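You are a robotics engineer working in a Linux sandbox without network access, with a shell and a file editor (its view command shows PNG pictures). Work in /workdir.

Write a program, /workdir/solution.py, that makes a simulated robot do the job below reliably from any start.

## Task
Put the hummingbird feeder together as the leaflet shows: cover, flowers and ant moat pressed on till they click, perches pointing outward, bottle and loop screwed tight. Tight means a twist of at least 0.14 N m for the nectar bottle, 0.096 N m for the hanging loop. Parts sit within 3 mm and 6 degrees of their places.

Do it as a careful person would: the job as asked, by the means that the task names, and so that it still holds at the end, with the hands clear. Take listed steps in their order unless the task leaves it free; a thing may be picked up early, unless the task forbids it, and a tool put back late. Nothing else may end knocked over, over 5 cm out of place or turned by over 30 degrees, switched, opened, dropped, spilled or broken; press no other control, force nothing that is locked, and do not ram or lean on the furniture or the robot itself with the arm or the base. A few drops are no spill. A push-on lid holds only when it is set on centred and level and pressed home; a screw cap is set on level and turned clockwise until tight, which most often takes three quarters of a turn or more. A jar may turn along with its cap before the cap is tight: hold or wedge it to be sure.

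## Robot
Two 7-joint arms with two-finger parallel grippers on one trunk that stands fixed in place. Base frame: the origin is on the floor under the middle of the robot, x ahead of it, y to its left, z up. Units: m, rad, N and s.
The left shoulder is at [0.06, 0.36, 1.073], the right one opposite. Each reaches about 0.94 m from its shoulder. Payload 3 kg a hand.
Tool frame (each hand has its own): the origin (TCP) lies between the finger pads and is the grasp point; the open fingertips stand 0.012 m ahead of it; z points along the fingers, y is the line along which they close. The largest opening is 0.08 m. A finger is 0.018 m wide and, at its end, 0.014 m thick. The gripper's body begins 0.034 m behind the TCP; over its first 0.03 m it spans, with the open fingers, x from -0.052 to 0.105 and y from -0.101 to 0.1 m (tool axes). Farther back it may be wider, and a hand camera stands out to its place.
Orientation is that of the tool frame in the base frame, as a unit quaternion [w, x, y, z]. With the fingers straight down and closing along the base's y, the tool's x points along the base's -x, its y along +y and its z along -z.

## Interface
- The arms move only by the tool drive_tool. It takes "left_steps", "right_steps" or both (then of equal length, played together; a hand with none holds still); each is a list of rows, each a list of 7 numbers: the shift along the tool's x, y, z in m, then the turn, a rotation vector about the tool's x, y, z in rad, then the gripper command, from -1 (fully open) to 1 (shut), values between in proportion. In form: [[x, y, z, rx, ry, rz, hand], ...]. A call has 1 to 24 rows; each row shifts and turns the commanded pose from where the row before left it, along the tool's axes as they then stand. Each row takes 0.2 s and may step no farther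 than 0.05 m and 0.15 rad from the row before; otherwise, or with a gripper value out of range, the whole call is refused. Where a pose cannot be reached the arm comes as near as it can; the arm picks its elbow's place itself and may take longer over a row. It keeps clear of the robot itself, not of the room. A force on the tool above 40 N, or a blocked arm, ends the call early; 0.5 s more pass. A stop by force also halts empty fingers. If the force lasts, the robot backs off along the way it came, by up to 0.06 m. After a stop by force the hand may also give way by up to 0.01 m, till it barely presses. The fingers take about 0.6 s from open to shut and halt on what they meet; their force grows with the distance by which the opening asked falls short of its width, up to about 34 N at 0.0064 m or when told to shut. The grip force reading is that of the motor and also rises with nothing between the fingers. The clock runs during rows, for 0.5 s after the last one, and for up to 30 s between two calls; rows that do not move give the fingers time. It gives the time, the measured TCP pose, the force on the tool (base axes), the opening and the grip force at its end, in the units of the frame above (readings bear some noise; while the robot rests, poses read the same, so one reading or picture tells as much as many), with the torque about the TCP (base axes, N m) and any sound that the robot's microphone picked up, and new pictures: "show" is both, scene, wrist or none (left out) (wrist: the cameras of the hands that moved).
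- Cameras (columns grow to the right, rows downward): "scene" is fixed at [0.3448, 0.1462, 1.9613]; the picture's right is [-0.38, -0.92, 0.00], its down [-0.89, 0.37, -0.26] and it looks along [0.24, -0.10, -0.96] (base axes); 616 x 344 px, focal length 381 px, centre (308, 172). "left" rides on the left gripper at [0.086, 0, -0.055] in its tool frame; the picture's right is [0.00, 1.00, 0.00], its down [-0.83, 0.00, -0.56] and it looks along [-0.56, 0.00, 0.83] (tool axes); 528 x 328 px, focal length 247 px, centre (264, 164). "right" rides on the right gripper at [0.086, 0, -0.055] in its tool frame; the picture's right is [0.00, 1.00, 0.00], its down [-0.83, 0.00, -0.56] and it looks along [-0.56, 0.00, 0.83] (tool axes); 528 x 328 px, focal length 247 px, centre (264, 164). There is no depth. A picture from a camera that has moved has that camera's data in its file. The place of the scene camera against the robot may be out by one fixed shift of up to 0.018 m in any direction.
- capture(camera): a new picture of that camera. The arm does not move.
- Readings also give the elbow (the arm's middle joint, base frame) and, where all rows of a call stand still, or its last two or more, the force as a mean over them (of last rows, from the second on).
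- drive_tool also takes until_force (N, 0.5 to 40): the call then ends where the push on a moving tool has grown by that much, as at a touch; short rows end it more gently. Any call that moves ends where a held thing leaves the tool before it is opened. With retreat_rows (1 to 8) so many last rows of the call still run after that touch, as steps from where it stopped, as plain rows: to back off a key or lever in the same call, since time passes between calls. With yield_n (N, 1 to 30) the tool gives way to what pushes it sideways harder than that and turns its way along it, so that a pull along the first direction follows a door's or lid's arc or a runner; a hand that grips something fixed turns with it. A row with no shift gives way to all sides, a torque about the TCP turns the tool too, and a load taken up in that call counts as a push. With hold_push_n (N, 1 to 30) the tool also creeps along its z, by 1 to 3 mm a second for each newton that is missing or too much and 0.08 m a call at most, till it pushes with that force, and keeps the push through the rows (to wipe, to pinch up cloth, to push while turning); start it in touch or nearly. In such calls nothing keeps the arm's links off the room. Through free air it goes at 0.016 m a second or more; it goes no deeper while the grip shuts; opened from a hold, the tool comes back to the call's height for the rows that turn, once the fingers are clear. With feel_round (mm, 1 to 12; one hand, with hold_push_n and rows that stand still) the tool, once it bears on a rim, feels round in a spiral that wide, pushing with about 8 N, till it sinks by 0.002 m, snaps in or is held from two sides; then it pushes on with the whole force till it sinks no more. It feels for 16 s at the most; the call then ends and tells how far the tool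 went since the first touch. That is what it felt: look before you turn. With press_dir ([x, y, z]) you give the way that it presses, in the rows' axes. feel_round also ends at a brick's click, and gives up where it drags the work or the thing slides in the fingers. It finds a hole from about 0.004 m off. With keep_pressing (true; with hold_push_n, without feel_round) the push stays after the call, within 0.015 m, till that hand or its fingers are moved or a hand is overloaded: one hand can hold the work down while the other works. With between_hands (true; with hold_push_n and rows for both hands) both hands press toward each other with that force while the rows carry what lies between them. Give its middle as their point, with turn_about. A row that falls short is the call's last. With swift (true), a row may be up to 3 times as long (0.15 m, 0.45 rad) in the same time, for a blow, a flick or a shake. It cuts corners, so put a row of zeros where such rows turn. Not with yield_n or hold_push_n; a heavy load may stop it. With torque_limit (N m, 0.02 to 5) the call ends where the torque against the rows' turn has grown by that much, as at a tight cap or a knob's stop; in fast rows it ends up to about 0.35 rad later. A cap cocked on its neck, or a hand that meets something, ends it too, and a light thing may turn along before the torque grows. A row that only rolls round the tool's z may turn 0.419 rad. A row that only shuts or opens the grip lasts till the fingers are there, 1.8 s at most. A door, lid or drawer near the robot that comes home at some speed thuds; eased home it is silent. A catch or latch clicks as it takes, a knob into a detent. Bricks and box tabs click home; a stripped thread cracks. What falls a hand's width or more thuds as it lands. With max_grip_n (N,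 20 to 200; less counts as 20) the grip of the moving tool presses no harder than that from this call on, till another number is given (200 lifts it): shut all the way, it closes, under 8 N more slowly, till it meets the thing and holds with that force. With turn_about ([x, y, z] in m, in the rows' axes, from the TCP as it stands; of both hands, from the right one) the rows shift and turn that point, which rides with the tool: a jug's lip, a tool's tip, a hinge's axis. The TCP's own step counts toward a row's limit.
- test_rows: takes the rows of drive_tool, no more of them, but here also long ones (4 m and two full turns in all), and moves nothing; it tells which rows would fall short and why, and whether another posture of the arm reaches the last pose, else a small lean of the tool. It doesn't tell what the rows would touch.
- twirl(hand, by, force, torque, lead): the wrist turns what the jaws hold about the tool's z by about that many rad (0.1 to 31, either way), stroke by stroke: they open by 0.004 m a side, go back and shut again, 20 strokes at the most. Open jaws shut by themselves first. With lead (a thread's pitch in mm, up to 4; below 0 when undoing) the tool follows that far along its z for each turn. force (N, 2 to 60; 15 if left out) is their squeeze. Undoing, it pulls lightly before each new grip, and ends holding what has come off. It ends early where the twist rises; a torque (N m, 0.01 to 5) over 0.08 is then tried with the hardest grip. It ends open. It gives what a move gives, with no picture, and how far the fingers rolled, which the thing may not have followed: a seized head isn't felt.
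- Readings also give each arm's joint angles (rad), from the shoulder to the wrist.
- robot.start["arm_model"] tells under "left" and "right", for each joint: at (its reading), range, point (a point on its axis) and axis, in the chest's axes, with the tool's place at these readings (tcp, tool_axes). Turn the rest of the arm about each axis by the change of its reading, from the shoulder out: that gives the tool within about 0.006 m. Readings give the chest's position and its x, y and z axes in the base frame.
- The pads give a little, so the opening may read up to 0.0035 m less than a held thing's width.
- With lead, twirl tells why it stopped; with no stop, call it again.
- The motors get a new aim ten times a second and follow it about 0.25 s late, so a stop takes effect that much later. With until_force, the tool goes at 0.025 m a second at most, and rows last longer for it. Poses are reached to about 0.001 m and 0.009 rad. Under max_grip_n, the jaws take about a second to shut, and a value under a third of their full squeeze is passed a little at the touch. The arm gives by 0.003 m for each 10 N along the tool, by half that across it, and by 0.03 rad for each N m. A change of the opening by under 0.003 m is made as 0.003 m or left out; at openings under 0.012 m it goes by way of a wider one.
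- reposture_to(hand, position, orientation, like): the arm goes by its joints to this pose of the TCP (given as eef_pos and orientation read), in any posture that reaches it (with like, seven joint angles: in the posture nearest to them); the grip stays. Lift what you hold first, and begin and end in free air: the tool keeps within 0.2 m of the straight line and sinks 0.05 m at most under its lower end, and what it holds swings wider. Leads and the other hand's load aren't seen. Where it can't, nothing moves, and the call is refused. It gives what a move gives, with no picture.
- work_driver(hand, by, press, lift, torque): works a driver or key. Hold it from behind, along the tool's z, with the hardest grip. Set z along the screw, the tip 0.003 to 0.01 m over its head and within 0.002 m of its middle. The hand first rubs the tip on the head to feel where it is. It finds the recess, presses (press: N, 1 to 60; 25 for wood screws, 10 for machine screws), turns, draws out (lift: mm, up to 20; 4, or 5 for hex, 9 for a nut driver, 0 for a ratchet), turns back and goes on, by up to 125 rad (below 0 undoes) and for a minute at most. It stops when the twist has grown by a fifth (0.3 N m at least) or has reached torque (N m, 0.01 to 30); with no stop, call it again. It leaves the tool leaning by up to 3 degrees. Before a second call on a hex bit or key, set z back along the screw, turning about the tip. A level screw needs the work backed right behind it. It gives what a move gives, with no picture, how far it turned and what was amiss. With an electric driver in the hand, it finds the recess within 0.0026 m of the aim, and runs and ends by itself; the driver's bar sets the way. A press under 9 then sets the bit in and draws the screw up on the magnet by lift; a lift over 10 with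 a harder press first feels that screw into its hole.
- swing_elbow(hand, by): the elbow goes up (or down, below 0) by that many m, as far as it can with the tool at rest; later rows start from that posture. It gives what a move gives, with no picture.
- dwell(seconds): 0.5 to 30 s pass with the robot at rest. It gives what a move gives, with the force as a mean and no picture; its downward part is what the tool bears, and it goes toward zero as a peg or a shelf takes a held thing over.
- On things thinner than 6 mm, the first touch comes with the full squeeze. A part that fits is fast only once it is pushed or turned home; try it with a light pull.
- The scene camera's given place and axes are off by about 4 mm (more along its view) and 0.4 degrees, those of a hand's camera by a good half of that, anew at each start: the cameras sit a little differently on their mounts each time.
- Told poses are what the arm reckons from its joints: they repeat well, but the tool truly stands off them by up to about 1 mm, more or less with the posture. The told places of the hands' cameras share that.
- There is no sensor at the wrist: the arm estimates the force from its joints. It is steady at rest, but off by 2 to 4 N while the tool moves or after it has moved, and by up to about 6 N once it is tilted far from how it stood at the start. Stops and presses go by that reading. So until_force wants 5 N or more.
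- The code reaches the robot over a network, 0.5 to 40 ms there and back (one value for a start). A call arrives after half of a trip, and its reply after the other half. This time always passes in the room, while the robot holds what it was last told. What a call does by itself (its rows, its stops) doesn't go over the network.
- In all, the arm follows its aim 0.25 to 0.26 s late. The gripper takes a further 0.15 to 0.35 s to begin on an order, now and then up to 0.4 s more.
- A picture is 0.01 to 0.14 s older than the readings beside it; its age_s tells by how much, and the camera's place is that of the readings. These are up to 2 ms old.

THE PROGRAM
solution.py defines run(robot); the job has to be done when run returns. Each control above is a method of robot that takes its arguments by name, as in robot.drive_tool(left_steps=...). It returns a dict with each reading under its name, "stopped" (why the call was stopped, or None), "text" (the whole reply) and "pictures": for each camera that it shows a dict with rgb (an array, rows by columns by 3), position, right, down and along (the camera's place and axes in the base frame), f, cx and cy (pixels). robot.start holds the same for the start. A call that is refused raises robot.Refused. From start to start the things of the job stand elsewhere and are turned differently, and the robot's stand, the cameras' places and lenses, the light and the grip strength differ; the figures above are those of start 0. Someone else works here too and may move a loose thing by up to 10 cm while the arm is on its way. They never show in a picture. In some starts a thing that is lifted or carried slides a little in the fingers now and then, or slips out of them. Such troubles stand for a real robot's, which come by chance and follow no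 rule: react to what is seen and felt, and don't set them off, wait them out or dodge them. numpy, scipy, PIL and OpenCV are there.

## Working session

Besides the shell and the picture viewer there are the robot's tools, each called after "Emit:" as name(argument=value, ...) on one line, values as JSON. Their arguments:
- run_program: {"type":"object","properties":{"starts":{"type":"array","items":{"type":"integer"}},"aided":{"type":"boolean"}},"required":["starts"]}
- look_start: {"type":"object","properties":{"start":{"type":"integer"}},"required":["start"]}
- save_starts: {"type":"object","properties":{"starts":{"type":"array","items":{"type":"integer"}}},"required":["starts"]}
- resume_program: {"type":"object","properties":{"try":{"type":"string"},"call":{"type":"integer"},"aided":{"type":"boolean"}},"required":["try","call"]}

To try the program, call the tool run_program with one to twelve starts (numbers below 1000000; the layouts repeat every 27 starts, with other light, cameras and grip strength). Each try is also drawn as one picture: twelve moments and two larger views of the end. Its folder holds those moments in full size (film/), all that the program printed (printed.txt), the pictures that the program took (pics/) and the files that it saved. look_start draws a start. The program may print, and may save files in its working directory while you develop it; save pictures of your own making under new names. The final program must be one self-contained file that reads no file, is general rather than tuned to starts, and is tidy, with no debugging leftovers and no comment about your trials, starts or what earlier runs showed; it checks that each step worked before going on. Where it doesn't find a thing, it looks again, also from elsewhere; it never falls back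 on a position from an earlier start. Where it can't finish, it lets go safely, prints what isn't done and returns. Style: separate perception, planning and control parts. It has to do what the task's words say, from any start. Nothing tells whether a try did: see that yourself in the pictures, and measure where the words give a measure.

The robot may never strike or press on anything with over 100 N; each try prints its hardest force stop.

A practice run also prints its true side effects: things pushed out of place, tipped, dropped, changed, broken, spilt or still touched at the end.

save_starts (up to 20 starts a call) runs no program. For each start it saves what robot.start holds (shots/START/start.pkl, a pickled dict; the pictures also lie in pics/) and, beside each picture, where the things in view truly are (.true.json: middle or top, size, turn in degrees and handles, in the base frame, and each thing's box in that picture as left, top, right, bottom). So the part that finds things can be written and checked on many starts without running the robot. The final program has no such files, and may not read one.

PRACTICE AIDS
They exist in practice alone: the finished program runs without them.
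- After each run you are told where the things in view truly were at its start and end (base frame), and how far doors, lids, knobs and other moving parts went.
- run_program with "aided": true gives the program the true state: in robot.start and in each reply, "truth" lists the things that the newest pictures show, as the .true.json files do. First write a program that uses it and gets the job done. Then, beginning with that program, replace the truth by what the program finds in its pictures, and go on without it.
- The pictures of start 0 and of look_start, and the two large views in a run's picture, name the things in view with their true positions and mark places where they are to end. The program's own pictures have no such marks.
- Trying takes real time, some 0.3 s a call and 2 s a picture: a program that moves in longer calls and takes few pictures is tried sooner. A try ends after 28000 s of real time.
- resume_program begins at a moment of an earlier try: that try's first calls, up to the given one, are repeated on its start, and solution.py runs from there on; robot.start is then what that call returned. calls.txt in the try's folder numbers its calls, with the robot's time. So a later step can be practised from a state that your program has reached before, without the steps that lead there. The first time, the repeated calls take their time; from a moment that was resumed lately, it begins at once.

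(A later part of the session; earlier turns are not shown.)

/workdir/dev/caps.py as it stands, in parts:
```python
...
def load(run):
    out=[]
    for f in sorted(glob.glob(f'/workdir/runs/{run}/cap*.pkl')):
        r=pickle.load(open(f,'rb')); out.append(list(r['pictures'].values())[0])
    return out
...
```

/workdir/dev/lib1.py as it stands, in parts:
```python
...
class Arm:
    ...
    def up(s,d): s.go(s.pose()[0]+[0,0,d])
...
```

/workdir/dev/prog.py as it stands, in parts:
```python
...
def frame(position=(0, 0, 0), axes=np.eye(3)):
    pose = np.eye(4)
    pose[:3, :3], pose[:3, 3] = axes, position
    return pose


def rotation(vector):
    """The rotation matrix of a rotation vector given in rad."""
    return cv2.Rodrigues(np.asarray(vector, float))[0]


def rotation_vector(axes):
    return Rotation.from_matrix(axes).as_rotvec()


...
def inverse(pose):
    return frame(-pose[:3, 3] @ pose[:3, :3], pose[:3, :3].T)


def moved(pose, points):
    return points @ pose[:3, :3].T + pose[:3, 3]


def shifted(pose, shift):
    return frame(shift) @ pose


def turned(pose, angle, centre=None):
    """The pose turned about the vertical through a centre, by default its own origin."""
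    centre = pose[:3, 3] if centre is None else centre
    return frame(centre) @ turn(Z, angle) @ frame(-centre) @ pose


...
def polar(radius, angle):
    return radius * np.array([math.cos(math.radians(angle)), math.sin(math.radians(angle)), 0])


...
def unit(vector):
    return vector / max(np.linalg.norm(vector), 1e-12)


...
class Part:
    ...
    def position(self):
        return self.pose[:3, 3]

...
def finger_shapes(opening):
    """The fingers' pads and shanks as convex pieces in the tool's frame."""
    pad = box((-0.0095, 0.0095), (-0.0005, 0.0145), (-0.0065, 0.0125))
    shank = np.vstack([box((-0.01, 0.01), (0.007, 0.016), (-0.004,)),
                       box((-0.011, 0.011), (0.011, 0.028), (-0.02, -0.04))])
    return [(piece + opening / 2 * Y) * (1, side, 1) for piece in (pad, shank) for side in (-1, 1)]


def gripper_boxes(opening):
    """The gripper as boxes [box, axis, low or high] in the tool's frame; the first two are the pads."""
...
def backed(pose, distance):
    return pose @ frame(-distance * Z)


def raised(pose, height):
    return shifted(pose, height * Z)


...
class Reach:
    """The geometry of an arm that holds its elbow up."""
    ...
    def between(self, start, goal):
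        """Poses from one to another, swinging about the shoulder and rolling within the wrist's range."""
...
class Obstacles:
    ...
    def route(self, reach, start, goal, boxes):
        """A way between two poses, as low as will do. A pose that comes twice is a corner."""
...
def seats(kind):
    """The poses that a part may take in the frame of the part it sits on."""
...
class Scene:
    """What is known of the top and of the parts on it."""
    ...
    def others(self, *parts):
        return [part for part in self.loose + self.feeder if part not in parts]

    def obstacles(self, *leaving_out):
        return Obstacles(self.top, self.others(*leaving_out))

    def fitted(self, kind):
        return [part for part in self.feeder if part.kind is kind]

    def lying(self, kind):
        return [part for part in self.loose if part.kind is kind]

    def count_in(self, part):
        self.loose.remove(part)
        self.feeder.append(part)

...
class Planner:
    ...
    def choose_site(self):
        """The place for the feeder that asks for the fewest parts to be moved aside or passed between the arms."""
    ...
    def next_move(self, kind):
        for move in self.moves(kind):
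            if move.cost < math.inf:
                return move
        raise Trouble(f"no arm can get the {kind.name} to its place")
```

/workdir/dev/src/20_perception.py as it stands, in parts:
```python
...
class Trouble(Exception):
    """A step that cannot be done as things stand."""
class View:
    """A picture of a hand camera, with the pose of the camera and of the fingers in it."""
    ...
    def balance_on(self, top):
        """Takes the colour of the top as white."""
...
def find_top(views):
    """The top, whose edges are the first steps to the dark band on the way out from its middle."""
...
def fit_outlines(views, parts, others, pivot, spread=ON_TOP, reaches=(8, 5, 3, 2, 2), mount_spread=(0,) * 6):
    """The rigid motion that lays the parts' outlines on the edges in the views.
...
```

```bash
cd /workdir; for r in 016 019 020; do echo == $r; sed -n '/^def run/,$p' runs/${r}_start0/solution.py | cut -c1-250; done; grep -o "stopped in row.*" runs/018_start0/printed.txt | head -2; head -c 1500 runs/018_start0/calls.txt | tail -c 700
```

```text
== 016
def run(robot):
    r=Arm(robot,'right'); r.g=1
    r.hand(0.075)
    r.drive([[0,0,-0.03,0,0,0,r.g]]*3); r.cp,r.cR=r.pose()
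    M=np.array([0.8744,-0.3943,Z]); R=yawR(180,-15); g=M+UP*0.018
    r.go([0.7,-0.3,1.1],yawR(180)); r.go(g+UP*0.08,R); r.snap(); r.go(g+UP*0.02,R); r.go(g,R,3); r.hand(0); r.truth('moat'); r.up(0.05); r.snap(); r.truth('moat')
    r.go([0.78,-0.2,1.09],R)
    B=np.array([0.6545,-0.0202,Z]); t=B+UP*(0.032+0.1085+0.018); R=yawR(200,-15)
    r.go(t+UP*0.04,R); r.snap(); r.go(t+UP*0.013,R,3); r.snap(); r.truth('moat','bottle')
    for F in (5,10,16,24):
        r.push(0.03,F); print('depth',(t[2]-r.pose()[0][2])*1000); r.truth('moat','bottle')
        if 'snap' in r.last['text']: break
    r.snap()
    r.hand(0.075); r.drive([[0,0,-0.03,0,0,0,r.g]]*2); r.cp,r.cR=r.pose(); r.snap(); r.truth('moat','bottle')
    # loop
    N=np.array([0.7351,-0.3606,0.8983]); az=188.5; a=pol(np.cos(np.radians(16.3)),az)-UP*np.sin(np.radians(16.3)); C=N+a*0.0252
    R=yawR(az,-25); g=C-R[:,2]*0.001; g[2]=Z+0.0165; g[:2]=(C-R[:,2]*(g[2]-C[2])/-R[2,2])[:2]
    print('ring in tool',R.T@(C-g))
    r.go([0.7,-0.3,1.12],R); r.g=1-2*0.045/0.08; r.go(g+UP*0.05,R); r.snap(); r.go(g+UP*0.012,R,2); r.push(0.012,6); r.snap(); r.hand(0); r.truth('loop'); r.snap(); r.up(0.05); r.snap(); r.truth('loop')
== 019
def run(robot):
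    r=Arm(robot,'right'); l=Arm(robot,'left')
    l.go([0.55,0.3,1.15],yawR(270,90))
    r.last=l.last
    r.go([0.655,-0.1,1.15],yawR(90,40)); r.go([0.655,-0.02,1.14],yawR(180,0))
    p=np.array([0.6547,-0.0200,1.083])
    for k in range(5):
        r.go(p+UP*0.03,yawR(269)); r.go(p+UP*0.03,yawR(359)); r.go(p,yawR(359),3); r.hand(0)
        for i in range(6):
            r.drive([[0,0,0,0,0,np.pi/6/4,1]]*4,hold_push_n=12); brief(r,'turn')
        r.hand(0.045); r.drive([[0,0,-0.02,0,0,0,r.g]]*2); r.cp,r.cR=r.pose()
    r.snap()
== 020
def run(robot):
    r=Arm(robot,'right')
    p=np.array([0.6550,-0.0200,1.082])
    for k in range(4):
        r.go(p+UP*0.03,yawR(269)); r.go(p+UP*0.03,yawR(359)); r.go(p,yawR(359),3); r.hand(0)
        for i in range(9):
            r.drive([[0,0,0,0,0,np.pi/9/4,1]]*4,hold_push_n=12 if k<3 else 22); brief(r,'turn')
        r.hand(0.045); r.drive([[0,0,-0.02,0,0,0,r.g]]*2); r.cp,r.cR=r.pose()
    r.snap()
stopped in row 4 (right hand): the force on the tool changed by as much as was asked; the commanded pose now lies on the row's line, as far along as t"]
stopped in row 8 (right hand): the force on the tool changed by as much as was asked; the commanded pose now lies on the row's line, as far along as t"]
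ol
40 52.3 s drive_tool
41 53.0 s drive_tool
42 53.1 s capture
43 56.2 s drive_tool
44 57.8 s drive_tool
45 57.8 s capture
46 58.8 s drive_tool
47 59.7 s drive_tool
48 59.8 s capture
49 62.6 s drive_tool
50 65.4 s drive_tool
51 66.3 s drive_tool
52 67.5 s drive_tool
53 69.5 s drive_tool
54 71.4 s drive_tool
55 72.3 s drive_tool
56 74.3 s drive_tool
57 77.3 s drive_tool
58 78.0 s drive_tool
59 78.8 s drive_tool
60 79.5 s drive_tool
61 81.7 s drive_tool
62 82.9 s drive_tool
63 84.0 s drive_tool
64 86.6 s drive_tool
65 88.0 s drive_tool
66 89.8 s drive_tool
67 91.2 s drive_tool
68 92.2 s drive_tool
69 92.2 s capture
70 93.6 s drive_tool
71 96.6 s drive_tool
72 99.0 s drive_tool
73 99.0 s captur
```

```bash
cd /workdir; cut -c1-200 runs/020_start0/printed.txt | head -70; python - <<'E'
import pickle
r=pickle.load(open('/workdir/runs/018_start0/cap006.pkl','rb'))
print(r['state']['text'])
print(r['truth'][0])
E
```

```text
hand t=467.1 p=[0.655, -0.0201, 1.0813] F=[0.2, -1.0, -1.3] T=[0.12, 0.16, -0.07] w=0.006 g=34.3 []
turn az -20.8 z 1.0812 Fz 12.1 Tz 0.06 w 0.006 [('loop', -21.0), ('moat', 131.0), ('bottle', -179.0), ('cover', -58.0), ('base', 32.0)] [0.655, -0.02, 1.072] []
turn az -41.0 z 1.0811 Fz 11.0 Tz 0.0 w 0.006 [('loop', -41.0), ('moat', 131.0), ('bottle', -179.0), ('cover', -58.0), ('base', 32.0)] [0.655, -0.02, 1.072] []
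turn az -61.1 z 1.081 Fz 12.9 Tz 0.06 w 0.006 [('loop', -61.0), ('moat', 131.0), ('bottle', -179.0), ('cover', -58.0), ('base', 32.0)] [0.655, -0.02, 1.072] []
turn az -80.8 z 1.081 Fz 11.5 Tz 0.01 w 0.006 [('loop', -81.0), ('moat', 131.0), ('bottle', -179.0), ('cover', -58.0), ('base', 32.0)] [0.655, -0.02, 1.072] []
turn az -100.6 z 1.0809 Fz 11.4 Tz 0.14 w 0.006 [('loop', -101.0), ('moat', 131.0), ('bottle', -179.0), ('cover', -58.0), ('base', 32.0)] [0.655, -0.02, 1.072] []
turn az -120.8 z 1.0807 Fz 12.1 Tz 0.05 w 0.006 [('loop', -121.0), ('moat', 131.0), ('bottle', -179.0), ('cover', -58.0), ('base', 32.0)] [0.655, -0.02, 1.071] []
turn az -141.0 z 1.0807 Fz 11.2 Tz -0.07 w 0.006 [('loop', -141.0), ('moat', 131.0), ('bottle', -179.0), ('cover', -58.0), ('base', 32.0)] [0.655, -0.02, 1.071] []
turn az -160.7 z 1.0806 Fz 13.2 Tz 0.16 w 0.006 [('loop', -161.0), ('moat', 131.0), ('bottle', -179.0), ('cover', -58.0), ('base', 32.0)] [0.655, -0.02, 1.071] []
turn az 179.2 z 1.0806 Fz 13.9 Tz 0.12 w 0.006 [('loop', 179.0), ('moat', 130.0), ('bottle', -179.0), ('cover', -58.0), ('base', 32.0)] [0.655, -0.02, 1.071] []
hand t=480.8 p=[0.6552, -0.0197, 1.0807] F=[-0.1, -0.7, 0.4] T=[-0.02, -0.04, -0.01] w=0.045 g=0.0 []
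hand t=492.8 p=[0.6544, -0.0198, 1.0814] F=[-0.8, -1.1, 0.0] T=[0.08, -0.03, 0.1] w=0.006 g=33.9 []
turn az -20.7 z 1.0814 Fz 9.8 Tz 0.1 w 0.006 [('loop', 160.0), ('moat', 114.0), ('bottle', 169.0), ('cover', -68.0), ('base', 22.0)] [0.655, -0.019, 1.071] []
turn az -40.7 z 1.0812 Fz 10.6 Tz 0.12 w 0.006 [('loop', 140.0), ('moat', 95.0), ('bottle', 155.0), ('cover', -82.0), ('base', 8.0)] [0.656, -0.02, 1.071] []
turn az -60.7 z 1.0811 Fz 14.4 Tz 0.01 w 0.006 [('loop', 120.0), ('moat', 75.0), ('bottle', 141.0), ('cover', -96.0), ('base', -6.0)] [0.655, -0.02, 1.071] []
turn az -80.7 z 1.0811 Fz 10.6 Tz 0.12 w 0.006 [('loop', 100.0), ('moat', 54.0), ('bottle', 126.0), ('cover', -111.0), ('base', -21.0)] [0.655, -0.02, 1.071] []
turn az -100.7 z 1.081 Fz 10.9 Tz 0.12 w 0.006 [('loop', 79.0), ('moat', 34.0), ('bottle', 111.0), ('cover', -126.0), ('base', -36.0)] [0.655, -0.02, 1.071] []
turn az -120.8 z 1.0809 Fz 11.0 Tz 0.2 w 0.006 [('loop', 59.0), ('moat', 14.0), ('bottle', 97.0), ('cover', -141.0), ('base', -49.0)] [0.654, -0.02, 1.071] []
turn az -140.5 z 1.0809 Fz 10.2 Tz 0.12 w 0.006 [('loop', 40.0), ('moat', -6.0), ('bottle', 82.0), ('cover', -155.0), ('base', -64.0)] [0.654, -0.02, 1.071] []
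turn az -160.7 z 1.0807 Fz 11.7 Tz 0.19 w 0.006 [('loop', 19.0), ('moat', -26.0), ('bottle', 67.0), ('cover', -170.0), ('base', -78.0)] [0.654, -0.019, 1.071] []
turn az 179.5 z 1.0807 Fz 12.1 Tz 0.06 w 0.006 [('loop', -1.0), ('moat', -46.0), ('bottle', 53.0), ('cover', 176.0), ('base', -92.0)] [0.655, -0.019, 1.071] []
hand t=506.7 p=[0.6556, -0.0196, 1.0807] F=[0.2, -0.5, -1.0] T=[-0.01, 0.12, -0.09] w=0.045 g=0.0 []
hand t=518.5 p=[0.6549, -0.0194, 1.0824] F=[0.3, -0.9, -0.5] T=[0.12, 0.14, 0.08] w=0.006 g=34.0 []
turn az -20.9 z 1.0822 Fz 11.9 Tz 0.12 w 0.006 [('loop', -19.0), ('moat', -65.0), ('bottle', 39.0), ('cover', 161.0), ('base', -107.0)] [0.655, -0.02, 1.071] []
turn az -41.0 z 1.0822 Fz 9.3 Tz 0.13 w 0.006 [('loop', -39.0), ('moat', -85.0), ('bottle', 24.0), ('cover', 147.0), ('base', -121.0)] [0.655, -0.019, 1.071] []
turn az -61.0 z 1.0821 Fz 12.2 Tz 0.15 w 0.006 [('loop', -59.0), ('moat', -105.0), ('bottle', 9.0), ('cover', 132.0), ('base', -135.0)] [0.655, -0.02, 1.071] []
turn az -81.0 z 1.082 Fz 13.1 Tz 0.14 w 0.006 [('loop', -79.0), ('moat', -125.0), ('bottle', -5.0), ('cover', 117.0), ('base', -150.0)] [0.656, -0.02, 1.071] []
turn az -101.0 z 1.0817 Fz 12.3 Tz 0.18 w 0.006 [('loop', -99.0), ('moat', -145.0), ('bottle', -21.0), ('cover', 102.0), ('base', -165.0)] [0.655, -0.02, 1.071] []
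turn az -121.1 z 1.0816 Fz 11.4 Tz 0.06 w 0.006 [('loop', -120.0), ('moat', -165.0), ('bottle', -36.0), ('cover', 87.0), ('base', -180.0)] [0.655, -0.019, 1.071] []
turn az -140.8 z 1.0815 Fz 12.2 Tz 0.14 w 0.006 [('loop', -139.0), ('moat', 175.0), ('bottle', -50.0), ('cover', 73.0), ('base', 166.0)] [0.656, -0.019, 1.071] []
turn az -160.9 z 1.0814 Fz 13.0 Tz 0.11 w 0.006 [('loop', -160.0), ('moat', 155.0), ('bottle', -64.0), ('cover', 59.0), ('base', 153.0)] [0.655, -0.02, 1.071] []
turn az 179.2 z 1.0814 Fz 10.1 Tz 0.28 w 0.006 [('loop', -180.0), ('moat', 135.0), ('bottle', -79.0), ('cover', 44.0), ('base', 138.0)] [0.656, -0.019, 1.071] []
hand t=532.5 p=[0.6558, -0.0199, 1.0815] F=[-0.4, -0.2, -1.4] T=[0.05, -0.01, 0.18] w=0.045 g=0.0 []
hand t=544.8 p=[0.6547, -0.0198, 1.0818] F=[0.2, -1.1, -0.9] T=[0.1, 0.06, 0.12] w=0.006 g=34.2 []
turn az -20.7 z 1.0816 Fz 20.0 Tz 0.16 w 0.006 [('loop', 161.0), ('moat', 116.0), ('bottle', -92.0), ('cover', 30.0), ('base', 125.0)] [0.657, -0.02, 1.071] []
turn az -40.5 z 1.0813 Fz 24.5 Tz 0.21 w 0.0063 [('loop', 141.0), ('moat', 96.0), ('bottle', -104.0), ('cover', 19.0), ('base', 115.0)] [0.656, -0.02, 1.071] []
turn az -60.4 z 1.0811 Fz 20.8 Tz 0.28 w 0.006 [('loop', 120.0), ('moat', 75.0), ('bottle', -116.0), ('cover', 7.0), ('base', 104.0)] [0.656, -0.02, 1.071] []
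turn az -80.5 z 1.0808 Fz 22.9 Tz 0.08 w 0.006 [('loop', 100.0), ('moat', 55.0), ('bottle', -127.0), ('cover', -5.0), ('base', 93.0)] [0.656, -0.02, 1.071] []
turn az -100.5 z 1.0806 Fz 20.0 Tz 0.2 w 0.006 [('loop', 80.0), ('moat', 34.0), ('bottle', -138.0), ('cover', -16.0), ('base', 83.0)] [0.655, -0.02, 1.071] []
turn az -120.7 z 1.0803 Fz 21.7 Tz 0.17 w 0.006 [('loop', 59.0), ('moat', 14.0), ('bottle', -150.0), ('cover', -27.0), ('base', 73.0)] [0.655, -0.02, 1.071] []
turn az -140.7 z 1.08 Fz 23.0 Tz 0.27 w 0.006 [('loop', 39.0), ('moat', -6.0), ('bottle', -162.0), ('cover', -39.0), ('base', 62.0)] [0.654, -0.02, 1.071] []
turn az -160.8 z 1.0798 Fz 20.2 Tz 0.27 w 0.006 [('loop', 19.0), ('moat', -26.0), ('bottle', -173.0), ('cover', -51.0), ('base', 51.0)] [0.654, -0.019, 1.071] []
turn az 179.5 z 1.0794 Fz 21.9 Tz 0.15 w 0.006 [('loop', 0.0), ('moat', -45.0), ('bottle', 176.0), ('cover', -61.0), ('base', 41.0)] [0.654, -0.019, 1.071] []
hand t=558.7 p=[0.6558, -0.0192, 1.0794] F=[-0.3, 0.3, -1.4] T=[-0.08, -0.05, 0.0] w=0.045 g=0.2 []
clock: 337.5
left_eef_pos: [0.6546, 0.0479, 1.0462]
left_orientation: [0.541, 0.454, -0.454, 0.543]
left_wrist_force: [-1.5, -2.1, -3.2]
left_ft_torque: [-0.44, 0.38, 0.23]
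left_width: 0.0357
left_gripper_force: 0.1
left_joint angles: [0.014, 0.525, 0.19, 1.892, 1.758, 1.513, 0.702]
left_elbow: [0.288, 0.341, 1.3059]
right_eef_pos: [0.655, -0.0306, 1.0878]
right_orientation: [-0.461, 0.535, 0.537, 0.461]
right_wrist_force: [-1.5, -0.9, -2.1]
right_ft_torque: [0.43, 0.27, -0.01]
right_width: 0.0276
right_gripper_force: 34.2
right_joint angles: [0.41, 0.361, -0.187, 1.874, 1.644, 1.335, 0.927]
right_elbow: [0.2379, -0.2988, 1.34]
left joints allow a turn about the tool's z of: [4.363, -1.222]
chest position: [-0.0002, -0.0002, 1.0729]
chest axes: [[1.0, 0.0, 0.0001], [0.0, 1.0, -0.0001], [-0.0001, 0.0001, 1.0]]
{'name': 'feeder base', 'centre': [0.655, -0.02, 0.898], 'size': [0.163, 0.163, 0.026], 'yaw': 34.0, 'tilt': 0, 'foot_top_z': [0.885, 0.911]}
```

```bash
cd /workdir/dev; cat > src/40_control.py <<'E'
# ======================================================================================
# Control
# ======================================================================================

def deviation(pose, goal):
    """The distance and the angle between two poses."""
    change = inverse(pose) @ goal
    return np.linalg.norm(change[:3, 3]), math.degrees(np.linalg.norm(rotation_vector(change[:3, :3])))


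class Arm:
    """One arm with its gripper and its camera."""

    GIVE = 0.0003       # along the tool, for each newton
    STILL = [0.0] * 6

    def __init__(self, robot, side):
        self.robot, self.side, self.reach = robot, side, Reach(robot.start, side)
        self.reading = robot.start
        self.opening = FULL_OPENING     # as asked of the gripper
        self.clicked = False            # whether a click was heard since this was last cleared
        self.calibrated = False
        self.mount = np.eye(4)          # the camera's true pose in its told frame
        self.offset = np.zeros(3)       # from told positions to those of the scene

    @property
    def pose(self):
        w, *xyz = self.reading[f"{self.side}_orientation"]
        return frame(self.reading[f"{self.side}_eef_pos"] + self.offset, Rotation.from_quat([*xyz, w]).as_matrix())

    @property
    def width(self):
        return self.reading[f"{self.side}_width"]

    @property
    def bearing(self):
        """The upward force on the tool."""
        return self.reading[f"{self.side}_wrist_force"][2]

    def look(self, top=None):
        picture = self.robot.capture(camera=self.side)["pictures"][self.side]
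        axes = Rotation.from_matrix(np.c_[picture["right"], picture["down"], picture["along"]]).as_matrix()
        view = View(picture["rgb"], picture["f"], (picture["cx"], picture["cy"]),
                    frame(picture["position"] + self.offset, axes) @ self.mount,
                    [moved(self.pose, shape) for shape in finger_shapes(self.width)])
        if top:
            view.balance_on(top)
        return view

    def play(self, steps, **options):
        """Runs steps of the tool; tells why they were stopped, if they were."""
        command = float(np.clip(1 - 2 * self.opening / FULL_OPENING, -1, 1))
        rows = [[*map(float, step), command] for step in steps]
        for k in range(0, len(rows), 24):
            try:
                self.reading = self.robot.drive_tool(**{f"{self.side}_steps": rows[k:k + 24]}, **options)
            except self.robot.Refused as refusal:
                raise Trouble(f"a move was refused: {refusal}") from refusal
            self.clicked |= "snap" in self.reading["text"]
            if self.reading["stopped"]:
                return self.reading["stopped"]
        return None

    def steps(self, path, length=0.04):
        steps = []
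        for start, goal in itertools.pairwise([self.pose, *path]):
            change = inverse(start) @ goal
            shift, spin = change[:3, 3], rotation_vector(change[:3, :3])
            count = math.ceil(max(np.linalg.norm(shift) / length, np.linalg.norm(spin) / 0.14, 1))
            steps += [[*shift @ rotation(spin * k / count) / count, *spin / count] for k in range(count)]
        return steps

    def follow(self, path, exact=False):
        """Goes through free air along poses, and corrects what is left at the last."""
        goal, tolerance = path[-1], (0.0003, 0.25) if exact else (0.003, 1.5)
        for _ in range(4):
            if stop := self.play(self.steps(path)):
                raise Trouble(f"the {self.side} arm was stopped: {stop}")
            path = [goal]
            if np.all(np.less(deviation(self.pose, goal), tolerance)):
                return
        if np.any(np.greater(deviation(self.pose, goal), (0.003, 1.5))):
            self.reach.shun(goal)
            raise Trouble(f"the {self.side} arm falls short of its goal")

    def feel(self, goal, force, length=0.0015):
        """Goes slowly toward a pose till the push has grown by a force; tells how far short of it the tool is."""
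        way = unit(goal[:3, 3] - self.pose[:3, 3])
        self.play(self.steps([goal], length), until_force=force)
        return (goal[:3, 3] - self.pose[:3, 3]) @ way

    def press(self, height, force):
        """Pushes straight down with a force, for the tool to end at a height; tells how far over it the tool is."""
        pose = self.pose
        self.feel(raised(pose, height - pose[2, 3] - self.GIVE * (force + 4)), force, 0.0015 if force > 12 else 0.001)
        return self.pose[2, 3] - height

    def set_opening(self, opening):
        self.opening = opening
        self.play([self.STILL])

    def screw(self, angle, press):
        """Turns clockwise about the tool's axis while pressing along it."""
        count = math.ceil(max(angle / 11, 4))
        turning = [[0, 0, 0, 0, 0, math.radians(angle) / count]] * count
        if stop := self.play([self.STILL] * 4 + turning, hold_push_n=press):
            raise Trouble(f"the {self.side} arm was stopped: {stop}")

    def unhand(self, opening, press):
        """Lets go after a pressing turn, and takes back what the press has wound up."""
        self.set_opening(opening)
        self.play([[0, 0, -2 * self.GIVE * press - 0.004, 0, 0, 0]])


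E
cat > src/50_job.py <<'E'
Load = namedtuple("Load", "arm part grasp origin")      # the origin is the tool's pose at the pick


class Job:
    # Places of a hand from its shoulder: ahead, inward, up.
    STATIONS = ((0.42, -0.04, 0.10), (0.60, -0.04, 0.14), (0.60, 0.21, 0.14), (0.42, 0.21, 0.10))
    MORE_STATIONS = ((0.33, 0.08, 0.16), (0.50, -0.12, 0.18), (0.66, 0.08, 0.15), (0.52, 0.36, 0.16))
    PARKING = (0.36, -0.05, 0.09)
    MOST_SETBACKS, MOST_MOVES = 14, 90

    def __init__(self, robot):
        self.arms = {side: Arm(robot, side) for side in ("left", "right")}
        self.scene = self.planner = self.load = None
        self.active = None      # the arm that is out of its parking place
        self.screwed = {kind: 0.0 for kind, joint in JOINTS.items() if joint.turns}
        self.finished = []
        self.setbacks = self.moves = 0

    # ------------------------------------------------------------ the order of work

    def assemble(self):
        self.survey()
        self.scene.site = self.planner.choose_site()
        for kind in KINDS:
            while kind not in self.finished:
                try:
                    self.advance(kind)
                except Trouble as trouble:
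                    self.recover(trouble)
        self.park()

    def advance(self, kind):
        """Does the next thing that the parts of this kind need."""
        self.moves += 1
        if self.moves > self.MOST_MOVES:
            raise Trouble("the work makes no headway")
        if self.scene.lying(kind):
            self.carry_out(self.planner.next_move(kind))
            return
        if kind in self.screwed:
            self.tighten(self.scene.fitted(kind)[0])
        self.finished.append(kind)

    def recover(self, trouble):
        """Empties the hand and takes stock again."""
        while self.setbacks < self.MOST_SETBACKS:
            self.setbacks += 1
            print(f"Setback: {trouble}. Looking again.")
            try:
                self.let_go()
                self.survey()
                return
            except Trouble as further:
                trouble = further
        raise trouble

    def let_go(self):
        """Puts back what is held, opens the hand and draws it away."""
        arm = self.active
        if arm is None:
            return
        if self.load and arm.width > 0.5 * self.load.grasp.width:
            arm.play(arm.steps([raised(arm.pose, 0.03)]))
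            self.travel(arm, raised(self.load.origin, Planner.HOVER))
            arm.feel(self.load.origin, 7, 0.003)
        self.load = None
        arm.set_opening(min(arm.width + 0.012, FULL_OPENING) if arm.opening == 0 else arm.opening)
        if self.scene and arm.pose[2, 3] < self.scene.top.height + 0.24:
            arm.play(arm.steps([backed(arm.pose, 0.05)]))
        self.park()

    # ------------------------------------------------------------ getting about

    def travel(self, arm, goal, opening=None):
        if self.active is not arm:
            self.park()
        self.active = arm
        arm.opening = opening or arm.opening
        if self.scene is None:
            arm.follow(arm.reach.between(arm.pose, goal))
            return
        boxes, carried = gripper_boxes(opening or arm.width), [self.load.part] if self.load else []
        if self.load:
            points = moved(inverse(self.load.grasp.pose), self.load.part.kind.points)
            boxes = np.r_[boxes, [np.c_[points.min(axis=0), points.max(axis=0)]]]
        arm.follow(self.scene.obstacles(*carried).route(arm.reach, arm.pose, goal, boxes) or [goal])

    def park(self):
        if self.active:
            self.travel(self.active, self.active.reach.station(*self.PARKING), FULL_OPENING)
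        self.active = None

    # ------------------------------------------------------------ looking

    def survey(self):
        """Finds everything from above, and from more places if something is missing."""
        views = []
        for stations in (self.STATIONS, self.MORE_STATIONS):
            for arm in self.arms.values():
                for station in stations:
                    self.travel(arm, arm.reach.station(*station), FULL_OPENING)
                    views.append(arm.look())
            try:
                if self.scene is None:
                    self.scene = Scene(find_top(views))
                    self.planner = Planner(self.scene, [arm.reach for arm in self.arms.values()])
                self.scene.take_stock(views)
                return
            except Trouble:
                if stations is self.MORE_STATIONS:
                    raise

    def calibrate(self, arm):
        """Measures how the camera sits on the hand, and the height of the top, from views all about a big part."""
        scene = self.scene
        targets = scene.fitted(COVER) or scene.fitted(BASE) or scene.lying(COVER) + scene.lying(BASE)
        target, poses = max(((part, self.planner.viewpoints(arm.reach, part)) for part in targets),
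                            key=lambda choice: len(choice[1]))
        if len(poses) < 5:
            return
        views = []
        for pose in poses:
            self.travel(arm, pose, FULL_OPENING)
            views.append(arm.look(scene.top))
        scene.measure(views[0], target)
        fit = fit_outlines(views, [target], scene.others(target), target.pose, (0.01, 0.01, 0.005, 0, 0, 0),
                           (8, 5, 3, 2, 2), (0.002,) * 3 + (0.005,) * 3)
        if fit.support < 0.5:
            raise Trouble(f"the {target.kind.name} is not where it was")
        arm.mount, arm.calibrated = arm.mount @ fit.mount, True
        arm.offset = arm.offset - fit.motion[2, 3] * Z

    def check_load(self, view):
        """Measures how the held part sits between the fingers."""
        arm, part, grasp, _ = self.load
        part.pose = arm.pose @ inverse(grasp.pose)
        part.pose = measure_held(view, part, arm.pose, self.scene.others(part))
        self.load = self.load._replace(grasp=grasp._replace(pose=inverse(part.pose) @ arm.pose))

    # ------------------------------------------------------------ moving a part

    def carry_out(self, move):
        arm, part = self.arms[move.reach.side], move.part
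        if not arm.calibrated:
            self.calibrate(arm)
        expected = part.pose
        self.travel(arm, backed(part.pose @ move.grasp.pose, Planner.STANDOFF), move.grasp.opening)
        self.scene.measure(arm.look(self.scene.top), part)
        if np.any(np.greater(deviation(expected, part.pose), (0.015, 20))) or not self.planner.allows(move):
            return
        self.pick(arm, part, move.grasp)
        self.travel(arm, raised(move.goal @ move.grasp.pose, Planner.HOVER))
        if move.seated and part.kind is not BASE:
            self.seat(move.goal)
        else:
            self.lay(move.goal)
        if move.seated:
            self.scene.count_in(part)
        self.release()

    def pick(self, arm, part, grasp):
        tool = part.pose @ grasp.pose
        arm.follow([backed(tool, 0.06), backed(tool, 0.035)], exact=True)
        short = arm.feel(tool, 8, 0.004)
        if short > 0.003 and arm.feel(tool, 8) > 0.003:
            arm.reach.shun(tool)
            raise Trouble(f"something is in the way at the {part.kind.name}")
        arm.set_opening(0)
        if not grasp.width - 0.006 < arm.width < grasp.width + 0.002:
            arm.reach.shun(tool)
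            raise Trouble(f"the fingers missed the {part.kind.name}")
        self.load = Load(arm, part, grasp._replace(pose=inverse(part.pose) @ arm.pose), arm.pose)
        arm.follow([raised(arm.pose, 0.02)])

    def lay(self, goal):
        arm, part, grasp, _ = self.load
        tool = goal @ grasp.pose
        arm.follow([raised(tool, 0.03)], exact=True)
        if arm.feel(tool, 6, 0.003) > 0.004 and arm.feel(tool, 7) > 0.008:
            raise Trouble(f"something is in the way of the {part.kind.name}")
        part.pose = goal

    def seat(self, goal):
        """Puts the held part onto the one that takes it, and presses it home if it is one that clicks."""
        arm, part = self.load.arm, self.load.part
        joint = JOINTS[part.kind]
        onto = self.scene.fitted(joint.onto)[0]
        seat = inverse(onto.pose) @ goal
        for miss in [np.zeros(3)] * 2 + [polar(radius, angle + 1e5 * radius) for radius in (0.0007, 0.0014)
                                         for angle in range(0, 360, 90)]:
            view = arm.look(self.scene.top)
            self.check_load(view)
            self.scene.measure_feeder(view, onto, [part])
            goal = onto.pose @ seat
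            if not self.planner.allows_placing(arm.reach, part, self.load.grasp, goal):
                raise Trouble(f"the {part.kind.name} cannot be seated as it is held")
            tool = shifted(goal @ self.load.grasp.pose, miss)
            arm.follow([raised(tool, joint.lead + 0.005)], exact=True)
            if self.insert(arm, tool[2, 3], joint):
                part.pose = raised(goal, joint.rest * (joint.turns > 0))
                return
            arm.follow([raised(arm.pose, 0.012), raised(tool, Planner.HOVER)])
        raise Trouble(f"the {part.kind.name} does not go on")

    @staticmethod
    def insert(arm, height, joint):
        """Lowers the tool to the height at which the part is home; tells whether the part went on."""
        arm.clicked, entry = False, (joint.lead + joint.rest) / 2
        if all(arm.press(height + joint.rest, force) + joint.rest > entry for force in (6, 9)):
            return False
        if not joint.clicks:
            return arm.press(height + joint.rest, 9) < 0.002
        for force in (14, 22, 30, 36):
            if not arm.clicked:
                arm.press(height, force)
        return arm.clicked

    def release(self):
        arm, _, grasp, _ = self.load
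        self.load = None
        arm.set_opening(grasp.opening)
        arm.follow([backed(arm.pose, 0.05)])

    # ------------------------------------------------------------ screwing

    def tighten(self, part):
        """Screws a part on from above. It is tight when the whole feeder, pressed onto the top, turns along."""
        scene, kind, joint = self.scene, part.kind, JOINTS[part.kind]
        onto, top_grip, full = scene.fitted(joint.onto)[0], TOP_GRIPS[kind], 360 * joint.turns
        while self.screwed[kind] < full + 720:
            reach, tool = self.planner.screwing(part, self.active and self.active.reach)
            arm = self.arms[reach.side]
            self.travel(arm, raised(tool, 0.035), top_grip.opening)
            scene.measure_feeder(arm.look(scene.top), scene.feeder[0])
            tool = shifted(tool, (part.position - tool[:3, 3]) * (1, 1, 0))
            arm.follow([raised(tool, 0.03)], exact=True)
            if arm.feel(tool, 8, 0.004) > 0.003 and arm.feel(tool, 8) > 0.003:
                raise Trouble(f"something is in the way at the {kind.name}")
            arm.set_opening(0)
            if abs(arm.width - top_grip.width) > 0.004:
                raise Trouble(f"the fingers missed the {kind.name}")
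            try:
                for angle in [180] if self.screwed[kind] < full - 150 else [15] * 12:
                    arm.screw(angle, joint.press)
                    slip = -scene.measure_feeder(arm.look(scene.top), scene.feeder[0])
                    self.screwed[kind] += angle - slip
                    height = seats(kind)[0][2, 3] + joint.rest * max(1 - self.screwed[kind] / full, 0)
                    part.pose = turned(part.pose, slip - angle)
                    part.pose[2, 3] = onto.position[2] + height
                    if angle < 180 and slip > 6 and arm.bearing > 0.7 * joint.press:
                        return
            finally:
                arm.unhand(top_grip.opening, joint.press)
                arm.follow([raised(frame(tool[:3, 3], arm.pose[:3, :3]), 0.035)])
        raise Trouble(f"the {kind.name} does not come tight")


def run(robot):
    job = Job(robot)
    try:
        job.assemble()
    except Trouble as trouble:
        undone = ", ".join(kind.name for kind in KINDS if kind not in job.finished)
        print(f"Giving up: {trouble}. Not done: {undone or 'clearing the hands'}.")
        try:
            job.let_go()
        except Trouble as further:
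            print(f"The hands are not clear: {further}.")
    else:
        print("The feeder is put together.")
E
```

```text
(no output)
```

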